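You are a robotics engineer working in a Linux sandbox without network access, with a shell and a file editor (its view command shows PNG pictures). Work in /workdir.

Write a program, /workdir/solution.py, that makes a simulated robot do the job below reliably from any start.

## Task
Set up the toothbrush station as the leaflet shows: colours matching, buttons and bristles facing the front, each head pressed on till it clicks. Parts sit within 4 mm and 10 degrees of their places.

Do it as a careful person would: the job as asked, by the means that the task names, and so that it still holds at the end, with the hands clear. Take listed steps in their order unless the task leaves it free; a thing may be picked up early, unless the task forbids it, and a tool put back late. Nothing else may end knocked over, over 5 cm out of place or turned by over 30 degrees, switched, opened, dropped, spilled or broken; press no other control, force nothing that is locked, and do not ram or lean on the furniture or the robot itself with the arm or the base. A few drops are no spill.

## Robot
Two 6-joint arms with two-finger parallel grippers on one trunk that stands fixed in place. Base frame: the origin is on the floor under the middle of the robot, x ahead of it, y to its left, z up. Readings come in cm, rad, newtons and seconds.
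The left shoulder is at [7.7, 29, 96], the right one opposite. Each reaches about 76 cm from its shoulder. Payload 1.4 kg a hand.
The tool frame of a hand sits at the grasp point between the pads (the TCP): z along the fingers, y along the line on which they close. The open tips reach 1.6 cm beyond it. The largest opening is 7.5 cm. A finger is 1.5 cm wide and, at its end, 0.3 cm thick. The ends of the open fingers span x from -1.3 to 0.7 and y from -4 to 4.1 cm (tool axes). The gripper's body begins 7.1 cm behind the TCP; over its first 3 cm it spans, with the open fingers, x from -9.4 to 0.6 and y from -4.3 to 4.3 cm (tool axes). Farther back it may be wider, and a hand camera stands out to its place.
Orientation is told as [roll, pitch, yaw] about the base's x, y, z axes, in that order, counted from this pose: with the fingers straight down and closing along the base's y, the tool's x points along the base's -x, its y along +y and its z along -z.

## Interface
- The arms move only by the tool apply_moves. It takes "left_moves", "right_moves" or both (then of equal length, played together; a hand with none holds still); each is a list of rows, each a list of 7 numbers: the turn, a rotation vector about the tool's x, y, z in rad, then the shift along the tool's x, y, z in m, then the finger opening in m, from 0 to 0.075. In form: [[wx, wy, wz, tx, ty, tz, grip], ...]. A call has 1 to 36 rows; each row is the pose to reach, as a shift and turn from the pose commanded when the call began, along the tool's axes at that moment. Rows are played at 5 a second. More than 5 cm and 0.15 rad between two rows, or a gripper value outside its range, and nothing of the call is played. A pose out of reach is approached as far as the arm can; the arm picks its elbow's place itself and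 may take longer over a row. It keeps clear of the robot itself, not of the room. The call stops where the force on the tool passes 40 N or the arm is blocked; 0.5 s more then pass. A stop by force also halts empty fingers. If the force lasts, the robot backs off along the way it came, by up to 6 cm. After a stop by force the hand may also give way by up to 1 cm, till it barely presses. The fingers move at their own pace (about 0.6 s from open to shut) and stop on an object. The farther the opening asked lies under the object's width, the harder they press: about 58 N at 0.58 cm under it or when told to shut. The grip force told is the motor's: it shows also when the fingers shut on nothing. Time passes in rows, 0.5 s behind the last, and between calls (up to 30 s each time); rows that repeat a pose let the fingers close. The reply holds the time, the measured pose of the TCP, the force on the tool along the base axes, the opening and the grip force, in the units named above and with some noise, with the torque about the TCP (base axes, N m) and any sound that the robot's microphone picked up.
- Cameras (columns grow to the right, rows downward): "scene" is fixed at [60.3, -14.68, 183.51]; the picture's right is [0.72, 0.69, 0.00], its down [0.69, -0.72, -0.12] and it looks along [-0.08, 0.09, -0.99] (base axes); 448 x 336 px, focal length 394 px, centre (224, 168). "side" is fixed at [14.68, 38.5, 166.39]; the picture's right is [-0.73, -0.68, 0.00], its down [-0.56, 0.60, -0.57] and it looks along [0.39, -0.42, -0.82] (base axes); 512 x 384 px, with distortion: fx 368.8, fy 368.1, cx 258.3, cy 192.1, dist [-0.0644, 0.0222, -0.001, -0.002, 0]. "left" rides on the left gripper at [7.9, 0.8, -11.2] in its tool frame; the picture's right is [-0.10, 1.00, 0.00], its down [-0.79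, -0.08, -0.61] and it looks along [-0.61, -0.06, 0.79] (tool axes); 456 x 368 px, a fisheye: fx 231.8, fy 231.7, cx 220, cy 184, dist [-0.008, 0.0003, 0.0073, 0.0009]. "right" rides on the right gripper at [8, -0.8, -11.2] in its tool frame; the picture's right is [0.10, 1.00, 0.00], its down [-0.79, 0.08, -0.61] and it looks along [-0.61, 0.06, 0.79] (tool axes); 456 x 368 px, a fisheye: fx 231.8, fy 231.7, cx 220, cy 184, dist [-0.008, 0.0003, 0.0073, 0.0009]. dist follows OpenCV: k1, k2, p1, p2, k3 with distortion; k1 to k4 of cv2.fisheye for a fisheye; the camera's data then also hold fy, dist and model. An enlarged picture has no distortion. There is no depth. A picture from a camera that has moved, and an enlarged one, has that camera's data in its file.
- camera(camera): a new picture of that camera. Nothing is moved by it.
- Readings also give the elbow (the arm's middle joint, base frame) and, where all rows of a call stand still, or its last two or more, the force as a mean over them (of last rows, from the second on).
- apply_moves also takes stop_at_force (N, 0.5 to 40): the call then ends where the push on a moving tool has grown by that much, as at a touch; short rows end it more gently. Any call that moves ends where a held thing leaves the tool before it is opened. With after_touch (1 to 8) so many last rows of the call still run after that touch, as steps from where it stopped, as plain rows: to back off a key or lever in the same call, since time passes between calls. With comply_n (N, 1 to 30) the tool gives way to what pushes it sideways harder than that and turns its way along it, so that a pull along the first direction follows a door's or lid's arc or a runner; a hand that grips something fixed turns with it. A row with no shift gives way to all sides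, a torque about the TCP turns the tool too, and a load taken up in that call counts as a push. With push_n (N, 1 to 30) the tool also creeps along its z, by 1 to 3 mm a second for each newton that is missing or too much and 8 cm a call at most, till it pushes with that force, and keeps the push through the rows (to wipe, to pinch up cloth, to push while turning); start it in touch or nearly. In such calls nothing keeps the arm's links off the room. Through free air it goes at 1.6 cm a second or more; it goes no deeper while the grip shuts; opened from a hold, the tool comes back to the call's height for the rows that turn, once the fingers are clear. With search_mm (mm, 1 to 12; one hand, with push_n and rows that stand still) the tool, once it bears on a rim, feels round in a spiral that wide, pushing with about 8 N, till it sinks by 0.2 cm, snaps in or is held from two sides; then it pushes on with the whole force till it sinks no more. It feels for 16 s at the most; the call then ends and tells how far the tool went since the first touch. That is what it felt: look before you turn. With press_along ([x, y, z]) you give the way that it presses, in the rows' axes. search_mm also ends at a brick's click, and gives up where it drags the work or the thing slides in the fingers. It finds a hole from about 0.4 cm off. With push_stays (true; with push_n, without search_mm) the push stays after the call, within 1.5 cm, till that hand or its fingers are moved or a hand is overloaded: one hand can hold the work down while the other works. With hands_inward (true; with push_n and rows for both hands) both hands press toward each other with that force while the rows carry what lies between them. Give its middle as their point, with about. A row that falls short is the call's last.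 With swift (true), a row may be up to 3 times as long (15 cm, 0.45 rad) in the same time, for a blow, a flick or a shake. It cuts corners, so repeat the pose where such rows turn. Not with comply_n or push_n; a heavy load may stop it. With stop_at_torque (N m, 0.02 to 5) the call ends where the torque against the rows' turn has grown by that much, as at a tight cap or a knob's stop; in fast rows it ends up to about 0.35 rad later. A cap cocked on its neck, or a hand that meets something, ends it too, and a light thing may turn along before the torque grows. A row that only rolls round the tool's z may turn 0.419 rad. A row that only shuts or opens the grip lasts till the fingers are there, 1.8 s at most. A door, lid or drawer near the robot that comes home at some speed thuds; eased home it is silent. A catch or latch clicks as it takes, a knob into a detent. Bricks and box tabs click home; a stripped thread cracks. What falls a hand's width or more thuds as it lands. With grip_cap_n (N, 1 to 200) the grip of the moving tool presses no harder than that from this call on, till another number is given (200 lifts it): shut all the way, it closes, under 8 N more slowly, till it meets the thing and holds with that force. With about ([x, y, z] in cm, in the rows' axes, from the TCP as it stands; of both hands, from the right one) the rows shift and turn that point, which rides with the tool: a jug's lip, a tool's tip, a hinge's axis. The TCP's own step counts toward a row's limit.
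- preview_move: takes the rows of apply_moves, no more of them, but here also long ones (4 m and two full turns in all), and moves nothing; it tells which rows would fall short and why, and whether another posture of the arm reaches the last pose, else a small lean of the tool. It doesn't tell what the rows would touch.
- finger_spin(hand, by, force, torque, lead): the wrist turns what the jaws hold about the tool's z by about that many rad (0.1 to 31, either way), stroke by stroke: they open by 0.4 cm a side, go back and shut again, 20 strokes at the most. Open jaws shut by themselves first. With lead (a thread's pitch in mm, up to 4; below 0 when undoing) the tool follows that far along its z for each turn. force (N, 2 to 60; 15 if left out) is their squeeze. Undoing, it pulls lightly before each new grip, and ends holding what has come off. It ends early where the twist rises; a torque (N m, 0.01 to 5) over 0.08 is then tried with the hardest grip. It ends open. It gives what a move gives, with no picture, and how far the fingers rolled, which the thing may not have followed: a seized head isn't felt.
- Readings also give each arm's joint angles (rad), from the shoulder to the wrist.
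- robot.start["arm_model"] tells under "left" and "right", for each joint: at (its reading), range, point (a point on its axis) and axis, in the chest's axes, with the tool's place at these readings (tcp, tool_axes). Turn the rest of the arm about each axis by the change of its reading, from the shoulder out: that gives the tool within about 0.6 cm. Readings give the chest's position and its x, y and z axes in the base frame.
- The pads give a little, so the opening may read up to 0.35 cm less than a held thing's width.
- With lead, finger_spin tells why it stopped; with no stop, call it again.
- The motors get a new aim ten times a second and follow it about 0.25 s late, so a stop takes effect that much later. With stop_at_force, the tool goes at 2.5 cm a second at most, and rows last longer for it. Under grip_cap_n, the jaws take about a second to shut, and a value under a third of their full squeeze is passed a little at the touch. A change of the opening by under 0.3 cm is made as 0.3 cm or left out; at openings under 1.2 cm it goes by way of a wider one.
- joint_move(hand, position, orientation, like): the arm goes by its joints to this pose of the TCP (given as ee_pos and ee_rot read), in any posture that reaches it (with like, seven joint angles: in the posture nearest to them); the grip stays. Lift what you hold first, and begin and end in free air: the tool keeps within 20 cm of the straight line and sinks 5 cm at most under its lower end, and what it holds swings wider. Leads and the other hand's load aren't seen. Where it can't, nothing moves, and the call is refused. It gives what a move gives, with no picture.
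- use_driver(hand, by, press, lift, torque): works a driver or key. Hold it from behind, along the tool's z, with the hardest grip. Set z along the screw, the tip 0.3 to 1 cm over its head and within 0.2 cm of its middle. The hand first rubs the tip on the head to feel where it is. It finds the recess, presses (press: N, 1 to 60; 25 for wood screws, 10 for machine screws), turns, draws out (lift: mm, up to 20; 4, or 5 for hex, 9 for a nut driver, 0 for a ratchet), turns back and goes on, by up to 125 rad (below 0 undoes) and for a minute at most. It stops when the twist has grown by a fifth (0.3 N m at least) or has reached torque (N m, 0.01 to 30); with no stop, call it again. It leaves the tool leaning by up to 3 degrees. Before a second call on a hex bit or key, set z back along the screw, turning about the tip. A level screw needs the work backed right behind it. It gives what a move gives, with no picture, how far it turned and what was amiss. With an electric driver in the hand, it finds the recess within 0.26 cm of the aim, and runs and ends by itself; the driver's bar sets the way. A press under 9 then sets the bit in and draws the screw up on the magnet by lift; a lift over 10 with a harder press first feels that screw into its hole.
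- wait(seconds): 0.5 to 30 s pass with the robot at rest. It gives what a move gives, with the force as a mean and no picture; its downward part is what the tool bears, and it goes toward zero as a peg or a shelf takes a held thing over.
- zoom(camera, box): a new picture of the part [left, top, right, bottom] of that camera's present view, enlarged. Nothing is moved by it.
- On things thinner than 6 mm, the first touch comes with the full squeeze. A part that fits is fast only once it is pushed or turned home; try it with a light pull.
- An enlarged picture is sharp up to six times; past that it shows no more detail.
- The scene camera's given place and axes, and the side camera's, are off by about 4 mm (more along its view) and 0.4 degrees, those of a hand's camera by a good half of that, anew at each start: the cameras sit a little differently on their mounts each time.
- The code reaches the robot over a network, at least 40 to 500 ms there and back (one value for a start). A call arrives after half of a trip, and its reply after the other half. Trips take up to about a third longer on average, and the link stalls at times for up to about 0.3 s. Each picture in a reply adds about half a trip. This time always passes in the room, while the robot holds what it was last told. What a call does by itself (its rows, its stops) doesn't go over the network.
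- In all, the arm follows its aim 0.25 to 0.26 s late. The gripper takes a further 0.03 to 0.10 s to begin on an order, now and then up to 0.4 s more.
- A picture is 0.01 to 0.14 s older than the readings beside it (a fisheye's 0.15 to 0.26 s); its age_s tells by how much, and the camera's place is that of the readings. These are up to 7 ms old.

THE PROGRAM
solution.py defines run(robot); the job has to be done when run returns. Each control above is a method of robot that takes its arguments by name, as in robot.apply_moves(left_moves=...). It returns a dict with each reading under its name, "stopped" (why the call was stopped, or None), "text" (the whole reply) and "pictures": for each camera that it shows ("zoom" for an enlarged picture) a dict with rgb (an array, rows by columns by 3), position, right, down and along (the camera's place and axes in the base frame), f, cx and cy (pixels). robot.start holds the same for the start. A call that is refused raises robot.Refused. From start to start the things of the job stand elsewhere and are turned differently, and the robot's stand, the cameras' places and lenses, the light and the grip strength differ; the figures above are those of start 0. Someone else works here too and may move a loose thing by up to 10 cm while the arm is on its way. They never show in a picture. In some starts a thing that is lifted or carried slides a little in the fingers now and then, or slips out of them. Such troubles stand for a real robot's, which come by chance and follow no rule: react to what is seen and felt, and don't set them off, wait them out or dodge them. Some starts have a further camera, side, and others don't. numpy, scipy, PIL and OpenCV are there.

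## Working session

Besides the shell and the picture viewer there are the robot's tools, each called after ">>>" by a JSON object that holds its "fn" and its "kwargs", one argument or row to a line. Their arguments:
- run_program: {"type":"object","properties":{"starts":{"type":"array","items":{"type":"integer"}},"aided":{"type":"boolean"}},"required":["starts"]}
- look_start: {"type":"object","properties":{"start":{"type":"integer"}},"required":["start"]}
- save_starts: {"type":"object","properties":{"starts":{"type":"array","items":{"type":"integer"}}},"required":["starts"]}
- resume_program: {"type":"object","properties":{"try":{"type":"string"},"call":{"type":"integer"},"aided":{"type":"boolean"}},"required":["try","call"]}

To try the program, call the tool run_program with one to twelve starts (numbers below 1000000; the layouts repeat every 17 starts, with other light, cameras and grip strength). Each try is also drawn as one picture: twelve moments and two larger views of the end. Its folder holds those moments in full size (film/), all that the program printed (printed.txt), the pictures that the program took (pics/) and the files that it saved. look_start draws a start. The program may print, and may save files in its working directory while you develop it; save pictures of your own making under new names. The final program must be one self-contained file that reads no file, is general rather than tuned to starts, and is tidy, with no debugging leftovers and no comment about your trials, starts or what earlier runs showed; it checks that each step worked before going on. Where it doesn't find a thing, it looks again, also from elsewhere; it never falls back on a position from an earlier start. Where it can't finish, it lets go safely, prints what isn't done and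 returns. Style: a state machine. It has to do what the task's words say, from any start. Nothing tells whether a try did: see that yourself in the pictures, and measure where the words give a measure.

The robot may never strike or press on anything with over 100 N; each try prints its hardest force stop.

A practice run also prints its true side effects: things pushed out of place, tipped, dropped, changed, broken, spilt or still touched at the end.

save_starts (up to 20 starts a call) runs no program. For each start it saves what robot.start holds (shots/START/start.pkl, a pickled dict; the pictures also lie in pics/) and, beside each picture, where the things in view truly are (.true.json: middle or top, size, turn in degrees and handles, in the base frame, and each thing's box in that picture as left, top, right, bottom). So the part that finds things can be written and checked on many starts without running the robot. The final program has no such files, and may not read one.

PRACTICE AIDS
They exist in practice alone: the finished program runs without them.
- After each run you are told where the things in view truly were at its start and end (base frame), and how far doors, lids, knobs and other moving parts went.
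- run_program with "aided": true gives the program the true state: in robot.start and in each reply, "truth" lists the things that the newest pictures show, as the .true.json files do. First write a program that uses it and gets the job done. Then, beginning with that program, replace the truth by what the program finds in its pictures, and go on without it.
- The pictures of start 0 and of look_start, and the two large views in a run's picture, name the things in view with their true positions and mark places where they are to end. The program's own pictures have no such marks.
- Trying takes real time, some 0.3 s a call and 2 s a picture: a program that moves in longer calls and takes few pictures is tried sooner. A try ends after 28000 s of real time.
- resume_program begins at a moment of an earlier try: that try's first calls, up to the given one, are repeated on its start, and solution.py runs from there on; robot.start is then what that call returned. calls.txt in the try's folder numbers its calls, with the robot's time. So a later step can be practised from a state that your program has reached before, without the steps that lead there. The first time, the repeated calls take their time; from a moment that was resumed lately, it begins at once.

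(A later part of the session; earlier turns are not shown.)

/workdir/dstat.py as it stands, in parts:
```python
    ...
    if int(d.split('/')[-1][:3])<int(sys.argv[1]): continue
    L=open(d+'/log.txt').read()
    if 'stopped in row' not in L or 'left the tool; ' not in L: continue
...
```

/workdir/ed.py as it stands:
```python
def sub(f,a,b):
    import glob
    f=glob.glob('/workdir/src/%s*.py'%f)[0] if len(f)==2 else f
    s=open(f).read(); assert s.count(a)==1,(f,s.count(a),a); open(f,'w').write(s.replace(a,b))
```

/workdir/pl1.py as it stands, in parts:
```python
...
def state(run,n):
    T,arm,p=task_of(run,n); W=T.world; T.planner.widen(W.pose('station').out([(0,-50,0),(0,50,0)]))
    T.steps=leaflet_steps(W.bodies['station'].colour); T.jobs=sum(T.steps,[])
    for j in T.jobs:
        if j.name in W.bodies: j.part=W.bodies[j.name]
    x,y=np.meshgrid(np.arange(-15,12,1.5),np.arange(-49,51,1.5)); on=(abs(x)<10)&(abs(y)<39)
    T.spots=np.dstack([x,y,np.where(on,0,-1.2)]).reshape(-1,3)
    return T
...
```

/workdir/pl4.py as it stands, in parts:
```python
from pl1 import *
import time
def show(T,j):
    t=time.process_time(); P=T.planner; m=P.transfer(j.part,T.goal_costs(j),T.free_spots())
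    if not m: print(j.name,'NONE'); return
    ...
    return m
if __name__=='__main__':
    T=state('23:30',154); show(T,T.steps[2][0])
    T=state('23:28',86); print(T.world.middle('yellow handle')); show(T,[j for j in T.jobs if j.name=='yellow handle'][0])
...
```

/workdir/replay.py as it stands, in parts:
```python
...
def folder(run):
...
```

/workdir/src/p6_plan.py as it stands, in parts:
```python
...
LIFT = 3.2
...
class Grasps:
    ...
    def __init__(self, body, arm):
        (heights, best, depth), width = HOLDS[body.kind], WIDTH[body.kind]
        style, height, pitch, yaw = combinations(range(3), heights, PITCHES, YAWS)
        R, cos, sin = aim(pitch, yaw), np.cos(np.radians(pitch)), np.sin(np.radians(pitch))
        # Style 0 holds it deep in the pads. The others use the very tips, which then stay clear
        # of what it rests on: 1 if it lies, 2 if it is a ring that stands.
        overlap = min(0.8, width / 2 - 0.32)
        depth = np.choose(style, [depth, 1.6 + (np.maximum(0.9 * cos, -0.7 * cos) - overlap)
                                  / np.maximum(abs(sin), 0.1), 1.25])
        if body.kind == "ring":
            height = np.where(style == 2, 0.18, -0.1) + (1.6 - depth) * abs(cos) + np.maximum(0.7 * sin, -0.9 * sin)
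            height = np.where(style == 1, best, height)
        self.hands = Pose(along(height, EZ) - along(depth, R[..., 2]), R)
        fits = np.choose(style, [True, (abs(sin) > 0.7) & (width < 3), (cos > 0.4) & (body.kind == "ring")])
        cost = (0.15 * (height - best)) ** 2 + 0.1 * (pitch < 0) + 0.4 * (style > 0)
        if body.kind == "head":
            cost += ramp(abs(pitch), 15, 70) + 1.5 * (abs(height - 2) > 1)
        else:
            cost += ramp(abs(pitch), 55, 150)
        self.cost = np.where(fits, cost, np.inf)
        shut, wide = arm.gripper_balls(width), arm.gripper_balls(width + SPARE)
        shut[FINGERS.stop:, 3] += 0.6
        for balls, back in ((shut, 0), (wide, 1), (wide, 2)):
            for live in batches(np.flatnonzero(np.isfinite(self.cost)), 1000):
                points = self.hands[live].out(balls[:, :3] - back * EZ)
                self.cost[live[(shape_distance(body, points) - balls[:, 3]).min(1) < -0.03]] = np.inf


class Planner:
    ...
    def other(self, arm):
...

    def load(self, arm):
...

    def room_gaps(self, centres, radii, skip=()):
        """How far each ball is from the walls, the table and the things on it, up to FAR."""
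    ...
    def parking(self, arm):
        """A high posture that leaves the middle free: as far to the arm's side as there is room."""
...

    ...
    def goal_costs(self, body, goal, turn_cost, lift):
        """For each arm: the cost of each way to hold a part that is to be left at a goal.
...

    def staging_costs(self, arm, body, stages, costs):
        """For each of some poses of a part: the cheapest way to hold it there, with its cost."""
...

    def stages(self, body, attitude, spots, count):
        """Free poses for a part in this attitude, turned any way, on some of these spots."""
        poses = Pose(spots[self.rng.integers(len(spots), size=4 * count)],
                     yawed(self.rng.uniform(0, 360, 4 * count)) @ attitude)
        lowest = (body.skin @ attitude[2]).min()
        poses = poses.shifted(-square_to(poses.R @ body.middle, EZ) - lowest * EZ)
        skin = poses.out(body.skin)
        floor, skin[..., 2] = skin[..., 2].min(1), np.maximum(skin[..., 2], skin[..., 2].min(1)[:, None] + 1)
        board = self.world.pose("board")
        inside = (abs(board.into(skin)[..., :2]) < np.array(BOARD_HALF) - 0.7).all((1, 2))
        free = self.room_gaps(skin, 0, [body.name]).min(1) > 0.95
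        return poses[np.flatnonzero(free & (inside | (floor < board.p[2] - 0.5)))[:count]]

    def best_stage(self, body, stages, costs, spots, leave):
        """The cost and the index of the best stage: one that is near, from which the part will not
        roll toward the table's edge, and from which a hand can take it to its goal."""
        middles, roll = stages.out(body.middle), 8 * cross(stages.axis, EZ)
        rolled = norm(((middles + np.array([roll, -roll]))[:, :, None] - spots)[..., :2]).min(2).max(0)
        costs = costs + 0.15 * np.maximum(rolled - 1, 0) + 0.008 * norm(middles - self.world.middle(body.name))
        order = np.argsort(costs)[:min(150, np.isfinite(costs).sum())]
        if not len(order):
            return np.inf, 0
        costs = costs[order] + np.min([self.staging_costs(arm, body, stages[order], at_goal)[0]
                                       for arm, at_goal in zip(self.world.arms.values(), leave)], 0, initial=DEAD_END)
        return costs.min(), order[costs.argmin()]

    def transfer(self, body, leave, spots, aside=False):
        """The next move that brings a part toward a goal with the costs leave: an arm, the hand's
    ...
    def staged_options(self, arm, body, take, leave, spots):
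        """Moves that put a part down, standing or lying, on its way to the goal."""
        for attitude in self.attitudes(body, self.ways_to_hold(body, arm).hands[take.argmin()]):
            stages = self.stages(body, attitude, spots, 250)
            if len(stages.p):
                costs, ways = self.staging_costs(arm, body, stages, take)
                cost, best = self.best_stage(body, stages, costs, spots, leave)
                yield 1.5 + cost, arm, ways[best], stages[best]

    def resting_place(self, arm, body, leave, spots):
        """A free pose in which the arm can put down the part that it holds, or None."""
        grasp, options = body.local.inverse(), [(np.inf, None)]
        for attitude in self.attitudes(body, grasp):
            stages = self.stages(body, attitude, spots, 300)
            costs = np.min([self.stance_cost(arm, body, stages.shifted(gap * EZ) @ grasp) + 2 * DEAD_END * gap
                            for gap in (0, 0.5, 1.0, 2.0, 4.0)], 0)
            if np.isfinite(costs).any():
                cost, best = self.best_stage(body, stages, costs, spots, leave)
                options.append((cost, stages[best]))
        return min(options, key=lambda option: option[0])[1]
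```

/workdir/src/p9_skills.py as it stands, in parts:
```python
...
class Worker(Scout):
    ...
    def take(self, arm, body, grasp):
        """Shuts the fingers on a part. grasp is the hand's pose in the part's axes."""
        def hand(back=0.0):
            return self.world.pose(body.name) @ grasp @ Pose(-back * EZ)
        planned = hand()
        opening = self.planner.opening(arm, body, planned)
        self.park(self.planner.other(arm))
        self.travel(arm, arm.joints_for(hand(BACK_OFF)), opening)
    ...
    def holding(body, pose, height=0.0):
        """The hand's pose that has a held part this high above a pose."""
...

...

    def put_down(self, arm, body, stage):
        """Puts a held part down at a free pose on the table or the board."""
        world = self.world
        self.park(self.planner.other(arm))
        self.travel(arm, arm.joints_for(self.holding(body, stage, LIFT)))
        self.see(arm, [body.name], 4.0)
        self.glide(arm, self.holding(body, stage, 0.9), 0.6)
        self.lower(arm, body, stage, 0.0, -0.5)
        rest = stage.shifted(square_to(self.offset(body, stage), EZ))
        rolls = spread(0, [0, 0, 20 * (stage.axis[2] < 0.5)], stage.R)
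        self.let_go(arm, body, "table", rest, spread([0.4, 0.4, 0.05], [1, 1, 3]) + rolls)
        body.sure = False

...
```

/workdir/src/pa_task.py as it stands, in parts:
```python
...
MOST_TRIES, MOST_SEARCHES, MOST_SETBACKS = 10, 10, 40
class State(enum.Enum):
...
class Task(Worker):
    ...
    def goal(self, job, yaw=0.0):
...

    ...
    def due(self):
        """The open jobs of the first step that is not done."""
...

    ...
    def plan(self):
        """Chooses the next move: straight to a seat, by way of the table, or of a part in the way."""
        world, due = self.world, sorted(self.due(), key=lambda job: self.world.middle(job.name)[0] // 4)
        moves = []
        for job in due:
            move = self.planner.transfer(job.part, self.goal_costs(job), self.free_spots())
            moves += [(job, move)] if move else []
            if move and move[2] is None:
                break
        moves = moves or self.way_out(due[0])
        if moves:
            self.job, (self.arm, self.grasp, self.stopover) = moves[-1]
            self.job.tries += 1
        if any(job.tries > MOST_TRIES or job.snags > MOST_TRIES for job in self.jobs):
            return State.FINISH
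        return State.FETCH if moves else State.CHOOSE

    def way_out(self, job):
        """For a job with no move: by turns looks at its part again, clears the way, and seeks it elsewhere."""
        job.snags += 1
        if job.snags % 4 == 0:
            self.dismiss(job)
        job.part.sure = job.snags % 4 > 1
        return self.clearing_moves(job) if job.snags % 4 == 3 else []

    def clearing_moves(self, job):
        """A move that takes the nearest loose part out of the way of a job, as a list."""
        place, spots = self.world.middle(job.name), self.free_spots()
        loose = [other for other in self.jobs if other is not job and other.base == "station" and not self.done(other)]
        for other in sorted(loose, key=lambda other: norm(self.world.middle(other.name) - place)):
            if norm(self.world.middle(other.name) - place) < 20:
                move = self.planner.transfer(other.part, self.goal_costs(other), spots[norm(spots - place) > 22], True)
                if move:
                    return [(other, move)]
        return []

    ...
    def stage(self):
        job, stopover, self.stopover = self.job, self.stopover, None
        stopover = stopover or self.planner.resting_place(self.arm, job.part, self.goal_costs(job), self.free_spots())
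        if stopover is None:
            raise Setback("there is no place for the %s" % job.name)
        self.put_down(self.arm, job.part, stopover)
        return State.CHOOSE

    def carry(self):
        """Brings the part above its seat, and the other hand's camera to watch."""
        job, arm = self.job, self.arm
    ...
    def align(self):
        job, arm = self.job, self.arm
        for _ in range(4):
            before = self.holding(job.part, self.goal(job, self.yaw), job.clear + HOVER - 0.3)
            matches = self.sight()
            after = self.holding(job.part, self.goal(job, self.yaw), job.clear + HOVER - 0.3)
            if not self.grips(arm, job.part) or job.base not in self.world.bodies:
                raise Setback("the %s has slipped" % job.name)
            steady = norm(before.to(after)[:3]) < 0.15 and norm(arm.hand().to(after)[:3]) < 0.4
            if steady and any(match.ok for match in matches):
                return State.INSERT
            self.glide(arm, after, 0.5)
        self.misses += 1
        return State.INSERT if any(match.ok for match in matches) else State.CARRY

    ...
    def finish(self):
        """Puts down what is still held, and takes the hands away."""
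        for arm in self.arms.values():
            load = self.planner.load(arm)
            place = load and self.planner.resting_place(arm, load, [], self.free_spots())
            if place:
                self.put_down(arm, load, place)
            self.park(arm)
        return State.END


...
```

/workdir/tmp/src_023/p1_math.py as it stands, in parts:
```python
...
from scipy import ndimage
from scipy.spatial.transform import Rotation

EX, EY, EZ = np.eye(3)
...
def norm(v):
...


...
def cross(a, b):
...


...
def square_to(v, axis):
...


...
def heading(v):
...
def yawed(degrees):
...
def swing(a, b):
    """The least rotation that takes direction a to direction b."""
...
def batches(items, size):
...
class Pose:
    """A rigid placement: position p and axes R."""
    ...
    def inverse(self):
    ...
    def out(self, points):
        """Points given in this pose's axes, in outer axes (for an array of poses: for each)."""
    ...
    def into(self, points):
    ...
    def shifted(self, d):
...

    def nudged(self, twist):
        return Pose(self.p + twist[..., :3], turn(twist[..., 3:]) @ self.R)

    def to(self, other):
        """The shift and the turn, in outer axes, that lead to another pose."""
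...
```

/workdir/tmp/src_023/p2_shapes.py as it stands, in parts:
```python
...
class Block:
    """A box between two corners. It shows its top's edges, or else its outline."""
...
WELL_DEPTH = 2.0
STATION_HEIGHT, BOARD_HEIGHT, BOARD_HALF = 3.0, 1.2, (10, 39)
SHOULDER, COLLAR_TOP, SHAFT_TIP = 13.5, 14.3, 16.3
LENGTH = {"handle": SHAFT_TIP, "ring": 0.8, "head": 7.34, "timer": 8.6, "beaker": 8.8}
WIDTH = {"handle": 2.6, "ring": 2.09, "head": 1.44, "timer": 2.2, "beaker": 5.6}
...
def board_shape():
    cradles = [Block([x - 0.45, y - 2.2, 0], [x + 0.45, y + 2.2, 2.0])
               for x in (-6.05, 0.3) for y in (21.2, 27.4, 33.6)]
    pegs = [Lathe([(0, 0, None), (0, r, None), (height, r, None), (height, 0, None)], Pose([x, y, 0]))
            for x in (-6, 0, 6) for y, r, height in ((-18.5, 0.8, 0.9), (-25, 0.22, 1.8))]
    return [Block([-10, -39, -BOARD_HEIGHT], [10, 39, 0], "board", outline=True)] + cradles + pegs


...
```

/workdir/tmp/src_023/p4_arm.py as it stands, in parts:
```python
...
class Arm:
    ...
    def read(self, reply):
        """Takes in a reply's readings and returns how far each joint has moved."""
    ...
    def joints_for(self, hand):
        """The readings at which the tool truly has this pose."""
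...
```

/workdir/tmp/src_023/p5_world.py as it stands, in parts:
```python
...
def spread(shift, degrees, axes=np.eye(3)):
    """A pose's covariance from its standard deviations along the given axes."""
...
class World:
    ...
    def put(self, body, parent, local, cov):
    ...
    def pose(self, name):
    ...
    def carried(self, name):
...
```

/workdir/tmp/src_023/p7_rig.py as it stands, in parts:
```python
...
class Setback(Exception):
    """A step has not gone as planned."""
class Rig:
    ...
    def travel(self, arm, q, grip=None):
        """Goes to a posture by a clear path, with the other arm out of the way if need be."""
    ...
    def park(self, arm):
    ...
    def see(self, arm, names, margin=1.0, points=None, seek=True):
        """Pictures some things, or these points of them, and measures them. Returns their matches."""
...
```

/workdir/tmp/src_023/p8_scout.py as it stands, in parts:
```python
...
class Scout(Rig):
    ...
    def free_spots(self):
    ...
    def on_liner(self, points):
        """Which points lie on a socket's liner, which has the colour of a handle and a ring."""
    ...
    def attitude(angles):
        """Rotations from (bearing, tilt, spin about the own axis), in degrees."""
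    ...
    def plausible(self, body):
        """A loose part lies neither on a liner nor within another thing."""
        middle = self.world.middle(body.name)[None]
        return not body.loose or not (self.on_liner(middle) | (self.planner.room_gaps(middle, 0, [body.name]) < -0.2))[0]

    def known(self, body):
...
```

View /workdir/tmp/m.png

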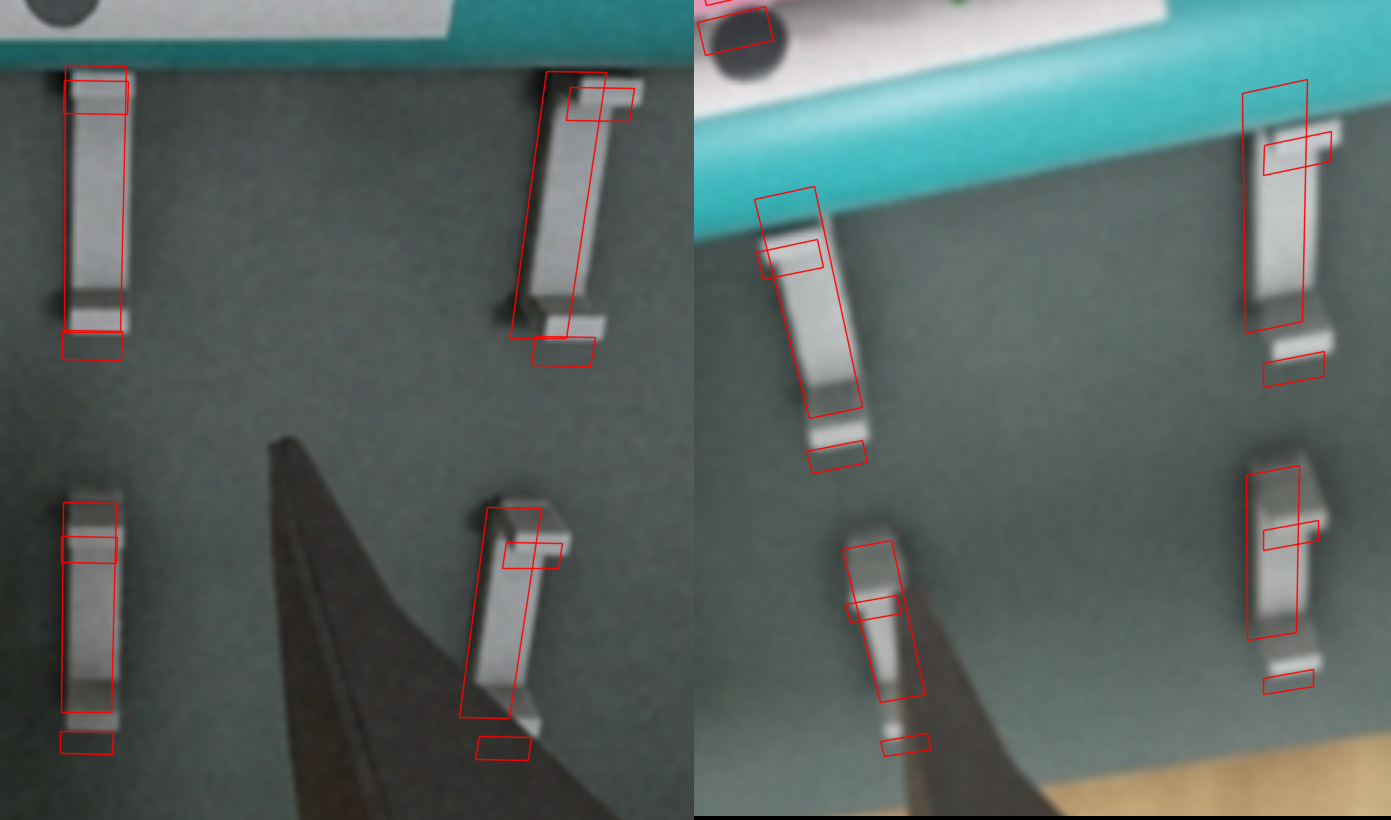

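```bash
cd /workdir && python3 - <<'EOF'
from ed import sub
sub('p2','''[Block([x - 0.45, y - 2.2, 0], [x + 0.45, y + 2.2, 2.0])
               for x in (-6.05, 0.3) for y in (21.2, 27.4, 33.6)]''','''[Block([x - 0.42, y - 1.72, 0], [x + 0.42, y + 1.72, 1.6])
               for x in (-6.2, 0.25) for y in (21.2, 27.4, 33.6)]''')
sub('p2','''LENGTH = {"handle"''','''SEAT_HEIGHT = {"ring": SHOULDER, "head": COLLAR_TOP}
LENGTH = {"handle"''')
sub('p1','''    def nudged(self, twist):''','''    def spun_like(self, R):
        """This place and this z axis, with the other axes as near to those of R as can be."""
        return Pose(self.p, swing(R[:, 2], self.axis) @ R)

    def nudged(self, twist):''')
sub('p6','overlap = min(0.8, width / 2 - 0.32)','overlap = width / 2 - 0.32')
sub('p8','''        """A loose part lies neither on a liner nor within another thing."""
        middle = self.world.middle(body.name)[None]
        return not body.loose or not (self.on_liner(middle) | (self.planner.room_gaps(middle, 0, [body.name]) < -0.2))[0]
''','''        """A part lies neither below its seat, nor on a liner, nor within another thing."""
        if not body.loose:
            return self.world.carried(body.name) or body.local.p[2] > SEAT_HEIGHT.get(body.kind, -WELL_DEPTH) - 0.35
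        middle = self.world.middle(body.name)[None]
        return not (self.on_liner(middle) | (self.planner.room_gaps(middle, 0, [body.name]) < -0.2))[0]
''')
sub('p9','''        def hand(back=0.0):
            return self.world.pose(body.name) @ grasp @ Pose(-back * EZ)
        planned = hand()
''','''        def hand(back=0.0):
            return self.world.pose(body.name).spun_like(lying.R) @ grasp @ Pose(-back * EZ)
        lying = self.world.pose(body.name)
        planned = hand()
''')
sub('p9','''    def put_down(self, arm, body, stage):
        """Puts a held part down at a free pose on the table or the board."""
        world = self.world
        self.park(self.planner.other(arm))
        self.travel(arm, arm.joints_for(self.holding(body, stage, LIFT)))
        self.see(arm, [body.name], 4.0)
''','''    def put_down(self, arm, body, stage, grasp):
        """Puts a held part down at a free pose on the table or the board, chosen for this grasp."""
        hand = stage @ grasp
        self.park(self.planner.other(arm))
        self.travel(arm, arm.joints_for(self.holding(body, stage.spun_like(hand.R @ body.local.R), LIFT)))
        self.see(arm, [body.name], 4.0)
        stage = stage.spun_like(hand.R @ body.local.R)
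''')
sub('pa','''        stopover = stopover or self.planner.resting_place(self.arm, job.part, self.goal_costs(job), self.free_spots())
        if stopover is None:
            raise Setback("there is no place for the %s" % job.name)
        self.put_down(self.arm, job.part, stopover)
''','''        if stopover is None:
            self.grasp = job.part.local.inverse()
            stopover = self.planner.resting_place(self.arm, job.part, self.goal_costs(job), self.free_spots())
        if stopover is None:
            raise Setback("there is no place for the %s" % job.name)
        self.put_down(self.arm, job.part, stopover, self.grasp)
''')
sub('pa','self.put_down(arm, load, place)','self.put_down(arm, load, place, load.local.inverse())')
sub('pa','''            steady = norm''','''            if norm(before.to(after)[3:]) > 0.25 or norm(before.to(after)[:3]) > 2.5:
                self.misses += 1
                return State.CARRY
            steady = norm''')
sub('pa','''        world, due = self.world, sorted(self.due(), key=lambda job: self.world.middle(job.name)[0] // 4)
        moves = []
        for job in due:
            move = self.planner.transfer(job.part, self.goal_costs(job), self.free_spots())
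            moves += [(job, move)] if move else []
            if move and move[2] is None:
                break
        moves = moves or self.way_out(due[0])
        if moves:
            self.job, (self.arm, self.grasp, self.stopover) = moves[-1]
            self.job.tries += 1
        if any(job.tries > MOST_TRIES or job.snags > MOST_TRIES for job in self.jobs):
            return State.FINISH
        return State.FETCH if moves else State.CHOOSE
''','''        due = sorted(self.due(), key=self.rank)
        moves = ((job, self.planner.transfer(job.part, self.goal_costs(job), self.free_spots())) for job in due)
        chosen = next(((job, move) for job, move in moves if move), None) or self.way_out(due[0])
        if chosen:
            self.job, (self.arm, self.grasp, self.stopover) = chosen
            self.job.tries += 1
        if any(job.tries > MOST_TRIES or job.snags > MOST_TRIES for job in self.jobs):
            return State.FINISH
        return State.FETCH if chosen else State.CHOOSE

    def rank(self, job):
        """What was begun comes first, then what is nearest, so that no part passes over its like."""
        x, y, _ = self.world.pose("board").into(self.world.middle(job.name))
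        return job.tries == 0, abs(y) if job.kind == "handle" else x
''')
sub('pa','return self.clearing_moves(job) if job.snags % 4 == 3 else []','return self.clearing_move(job) if job.snags % 4 == 3 else None')
sub('pa','''    def clearing_moves(self, job):
        """A move that takes the nearest loose part out of the way of a job, as a list."""''','''    def clearing_move(self, job):
        """The nearest loose part's job, and a move that takes that part out of the way."""''')
sub('pa','''                    return [(other, move)]
        return []''','''                    return other, move
        return None''')
s=open('src/p6_plan.py').read()
a=s.index('    def stages(self'); b=s.index('        order = np.argsort(costs)[:min(150')
s=s[:a]+'''    def stages(self, body, attitude, spots):
        """Free poses for a part in this attitude on some of these spots, and their costs. A good
        one is near, and one from which the part cannot roll toward the table's edge."""
        board, count = self.world.pose("board"), 6000
        yaws = np.where(np.arange(count) % 3, self.rng.uniform(0, 360, count), heading(board.R[:, 0]))
        middles = spots[self.rng.integers(len(spots), size=count)] + self.rng.uniform(-0.7, 0.7, (count, 3)) * (1, 1, 0)
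        poses = Pose(middles, yawed(yaws) @ attitude)
        poses = poses.shifted(-square_to(poses.R @ body.middle, EZ) - (body.skin @ attitude[2]).min() * EZ)
        roll = cross(poses.axis, EZ)
        costs = (0.008 * norm(middles - self.world.middle(body.name))
                 + (2.0 if body.kind == "handle" else 0.5) * abs(roll @ board.R[:, 0])
                 + 0.15 * np.maximum(KDTree(spots[:, :2]).query((middles + 8 * np.array([roll, -roll]))[..., :2])[0]
                                     .max(0) - 1, 0))
        footing = poses.out(body.skin[body.skin[:, 2] > 4 * (body.kind == "handle")])
        fits = (abs(board.into(footing)[..., :2]) < np.array(BOARD_HALF) - 0.6).all((1, 2))
        fits |= middles[:, 2] < board.p[2] - 0.5
        for live in batches(np.flatnonzero(fits), 1000):
            skin = poses[live].out(body.skin)
            skin[..., 2] = np.maximum(skin[..., 2], middles[live, 2:] + 1)
            fits[live] = self.room_gaps(skin, 0, [body.name]).min(1) > 0.95
        best = np.flatnonzero(fits)[np.argsort((costs + self.rng.uniform(0, 2.5, count))[fits])[:300]]
        return poses[best], costs[best]

    def best_stage(self, body, stages, costs, leave):
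        """The cost and the index of the stage that is best, given the move from there to the goal."""
'''+s[b:]
open('src/p6_plan.py','w').write(s)
sub('p6','''            stages = self.stages(body, attitude, spots, 250)
            if len(stages.p):
                costs, ways = self.staging_costs(arm, body, stages, take)
                cost, best = self.best_stage(body, stages, costs, spots, leave)
''','''            stages, costs = self.stages(body, attitude, spots)
            if len(costs):
                first, ways = self.staging_costs(arm, body, stages, take)
                cost, best = self.best_stage(body, stages, costs + first, leave)
''')
sub('p6','''            stages = self.stages(body, attitude, spots, 300)
            costs = np.min(''','''            stages, costs = self.stages(body, attitude, spots)
            costs += np.min(''')
sub('p6','''                            for gap in (0, 0.5''','''                             for gap in (0, 0.5''')
sub('p6','self.best_stage(body, stages, costs, spots, leave)','self.best_stage(body, stages, costs, leave)')
sub('p1','from scipy.spatial.transform','from scipy.spatial import KDTree\nfrom scipy.spatial.transform')
EOF
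cat > pl6.py <<'EOF'
from pl4 import *
def first_plan(run):
    return max(int(x) for x in re.findall(r'^v(\d+)',open(folder(run)+'/log.txt').read().split('== PLAN')[0],re.M))
def seat(T,j):
    T.world.put(j.part,j.base,T.world.pose(j.base).inverse()@T.goal(j),spread(0.02,0.2)); j.part.sure=True
if __name__=='__main__':
  for run in sys.argv[1:]:
    T=state(run,first_plan(run)); W=T.world; print(run,W.pose('board').p)
    for a in T.arms.values(): a.q=T.planner.parking(a)
    for j in sorted(T.steps[0],key=T.rank):
        for k in range(3):
            m=show(T,j)
            if not m or m[2] is None: break
            print('      board coords',W.pose('board').into(m[2].out(j.part.middle))); W.put(j.part,'table',W.pose('table').inverse()@m[2],spread(0.02,0.2))
        seat(T,j)
EOF
python3 pl6.py 24:0 24:8 24:11 24:10 24:3
```

```text
24:0 [52.12 -0.92 75.01]
pink handle left h5.4 p90 y0 (array([28.89, 40.25, 75.04]), array([1.  , 0.01, 0.  ])) open 4.8 5.3s
      board coords [-14.67  41.41   0.04]
pink handle left h6.8 p70 y0 None open 4.8 1.1s
teal handle left h5.3 p100 y0 (array([28.  , 39.98, 75.04]), array([1.  , 0.01, 0.  ])) open 4.8 1.9s
      board coords [-15.56  41.14   0.04]
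teal handle left h6.8 p70 y0 None open 4.8 0.9s
yellow handle left h9.9 p90 y10 None open 4.8 1.0s
24:8 [57.51 -1.66 74.98]
pink handle left h5.3 p100 y0 (array([33.94, 39.95, 75.01]), array([1., 0., 0.])) open 4.8 4.2s
      board coords [-15.27  41.69   0.04]
pink handle left h7.6 p80 y0 None open 4.8 1.1s
teal handle left h5.3 p100 y0 (array([35.53, 39.82, 75.01]), array([1., 0., 0.])) open 4.8 1.6s
      board coords [-13.68  41.56   0.04]
teal handle left h7.6 p80 y0 None open 4.8 0.8s
yellow handle left h5.3 p100 y0 (array([33.65, 39.39, 75.01]), array([1., 0., 0.])) open 4.8 1.8s
      board coords [-15.56  41.14   0.04]
yellow handle left h6.7 p75 y0 None open 4.8 1.0s
24:11 [51.82 14.08 75.08]
pink handle left h9.8 p100 y0 (array([28.75, 55.35, 75.12]), array([1.  , 0.01, 0.  ])) open 4.8 4.3s
      board coords [-14.67  41.41   0.04]
pink handle left h6.8 p70 y0 None open 4.8 1.0s
teal handle left h9.8 p95 y0 (array([59.05, 46.1 , 76.31]), array([-0.31, -0.95,  0.  ])) open 4.8 1.6s
      board coords [ 4.84 24.24  1.24]
teal handle left h6.9 p65 y0 None open 4.8 0.9s
yellow handle left h9.7 p105 y0 (array([27.86, 55.08, 75.12]), array([1.  , 0.01, 0.  ])) open 4.8 1.8s
      board coords [-15.56  41.14   0.04]
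yellow handle left h6.8 p70 y0 None open 4.8 1.1s
24:10 [46.95  3.89 75.1 ]
pink handle left h5.5 p75 y10 None open 3.8 3.9s
teal handle left h5.5 p75 y10 None open 3.8 1.1s
yellow handle left h5.6 p75 y10 None open 4.8 1.3s
24:3 [41.98 13.93 74.97]
pink handle left h4.7 p65 y20 None open 4.8 3.8s
teal handle left h10.1 p75 y20 None open 4.3 1.7s
yellow handle left h5.7 p70 y20 None open 4.3 1.1s
```

```bash
cd /workdir && python3 - <<'EOF'
from ed import sub
sub('p6','''        middles = spots[self.rng.integers(len(spots), size=count)] + self.rng.uniform(-0.7, 0.7, (count, 3)) * (1, 1, 0)
''','''        detour = norm(spots - self.world.middle(body.name)) + norm(spots - board.p)
        chance = np.exp(-detour / 14)
        chosen = self.rng.choice(len(spots), count, p=chance / chance.sum())
        middles = spots[chosen] + self.rng.uniform(-0.7, 0.7, (count, 3)) * (1, 1, 0)
''')
sub('p6','''        costs = (0.008 * norm(middles - self.world.middle(body.name))
                 + (2.0 if body.kind == "handle" else 0.5) * abs(roll @ board.R[:, 0])
                 + 0.15 * np.maximum(KDTree(spots[:, :2]).query((middles + 8 * np.array([roll, -roll]))[..., :2])[0]
                                     .max(0) - 1, 0))
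''','''        astray = KDTree(spots[:, :2]).query((middles + 8 * np.array([roll, -roll]))[..., :2])[0].max(0)
        costs = (0.015 * (detour[chosen] - detour.min()) + 0.15 * np.maximum(astray - 1, 0)
                 + (2.0 if body.kind == "handle" else 0.5) * abs(roll @ board.R[:, 0]))
''')
sub('p6','self.world.pose("board"), 6000','self.world.pose("board"), 9000')
sub('p6','np.arange(count) % 3','np.arange(count) % 2')
EOF
python3 pl6.py 24:0 24:8 24:11
```

```text
24:0 [52.12 -0.92 75.01]
pink handle left h5.4 p90 y0 (array([31.68, 40.98, 75.04]), array([1.  , 0.01, 0.  ])) open 4.8 7.6s
      board coords [-11.86  42.11   0.04]
pink handle left h6.7 p75 y0 None open 4.8 1.2s
teal handle left h6.3 p105 y0 (array([28.53, 40.13, 75.04]), array([1.  , 0.01, 0.  ])) open 4.8 3.1s
      board coords [-15.03  41.29   0.04]
teal handle left h6.8 p70 y0 None open 4.8 1.0s
yellow handle left h9.9 p90 y10 None open 4.8 1.2s
24:8 [57.51 -1.66 74.98]
pink handle left h5.3 p100 y0 (array([37.35, 40.38, 75.01]), array([1., 0., 0.])) open 4.8 4.1s
      board coords [-11.86  42.11   0.04]
pink handle left h7.6 p80 y0 None open 4.8 0.7s
teal handle left h6.2 p110 y0 (array([35.17, 39.88, 75.01]), array([1., 0., 0.])) open 4.8 1.8s
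      board coords [-14.05  41.62   0.04]
teal handle left h6.7 p75 y0 None open 4.8 0.7s
yellow handle left h6.1 p115 y0 (array([33.93, 39.44, 75.01]), array([1., 0., 0.])) open 4.8 1.9s
      board coords [-15.29  41.18   0.04]
yellow handle left h7.6 p80 y0 None open 4.8 0.7s
24:11 [51.82 14.08 75.08]
pink handle left h5.4 p90 y0 (array([60.22, 22.98, 76.31]), array([-0.28,  0.96,  0.  ])) open 4.8 4.8s
      board coords [ 6.19 16.67  1.24]
pink handle left h6.9 p65 y0 None open 4.8 1.0s
teal handle left h5.4 p90 y0 (array([55.11, 43.04, 76.31]), array([ 0.11, -0.99,  0.  ])) open 4.8 2.7s
      board coords [ 4.35 20.83  1.24]
teal handle left h6.8 p70 y0 None open 4.8 1.0s
yellow handle left h9.8 p100 y0 (array([59.25, 27.87, 76.31]), array([-0.35,  0.94,  0.  ])) open 4.8 2.7s
      board coords [ 4.7  21.39  1.24]
yellow handle left h7.0 p60 y0 None open 3.8 1.2s
```

```bash
cd /workdir; wc -l src/*.py; cat xdrop.py; cat pl6.py
```

```text
   179 src/p1_math.py
   307 src/p2_shapes.py
   176 src/p3_picture.py
   215 src/p4_arm.py
   352 src/p5_world.py
   325 src/p6_plan.py
   181 src/p7_rig.py
   291 src/p8_scout.py
   162 src/p9_skills.py
   374 src/pa_task.py
  2562 total
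MOST_SETBACKS=16
DROP={'rng':None,'n':0,'state':''}
_send2=Rig.send
def _s2(self,arm,rows,**how):
    load=self.planner.load(arm)
    if DROP['rng'] is None: DROP['rng']=np.random.default_rng(int(1000*abs(self.robot.start['left_ee_pos'][0])+100*abs(self.robot.start['right_ee_pos'][1])))
    rng=DROP['rng']; far=norm(rows.p[-1])>9
    if load and DROP['state'] in('carry','stage','fetch') and len(rows.p)>=6 and not how and DROP['n']<7 and rng.random()<(0.4 if far else 0.05):
        DROP['n']+=1; k=int(rng.integers(2,len(rows.p)-2)); R=Pose.join([rows[:k+2]]+[rows[k+1]]*2)[:36]
        g=np.where(np.arange(len(R.p))<k,0,min(WIDTH[load.kind]+1.5,7.5))
        reply=self.robot.apply_moves(**{arm.side+'_moves':np.c_[turn_of(R.R),R.p/100,g/100].round(6).tolist()}); self.note(reply)
        if reply['stopped']: arm.anchor()
        else: arm.told=arm.solve(arm.chain(arm.told)[0]@R[-1])
        say('   INJECTED',short(load.name),'at',self.world.middle(load.name),self.world.pose(load.name).axis); self.steady=False
        try: _send2(self,arm,Pose(np.zeros((3,3))))
        except Setback: pass
        raise Setback('injected: the held thing left the tool')
    return _send2(self,arm,rows,**how)
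Rig.send=_s2
def _wrap2(name):
    f=getattr(Task,name)
    def g(self): DROP['state']=name; return f(self)
    setattr(Task,name,g)
for _st in State:
    if _st is not State.END: _wrap2(_st.name.lower())
from pl4 import *
def first_plan(run):
    return max(int(x) for x in re.findall(r'^v(\d+)',open(folder(run)+'/log.txt').read().split('== PLAN')[0],re.M))
def seat(T,j):
    T.world.put(j.part,j.base,T.world.pose(j.base).inverse()@T.goal(j),spread(0.02,0.2)); j.part.sure=True
if __name__=='__main__':
  for run in sys.argv[1:]:
    T=state(run,first_plan(run)); W=T.world; print(run,W.pose('board').p)
    for a in T.arms.values(): a.q=T.planner.parking(a)
    for j in sorted(T.steps[0],key=T.rank):
        for k in range(3):
            m=show(T,j)
            if not m or m[2] is None: break
            print('      board coords',W.pose('board').into(m[2].out(j.part.middle))); W.put(j.part,'table',W.pose('table').inverse()@m[2],spread(0.02,0.2))
        seat(T,j)
```

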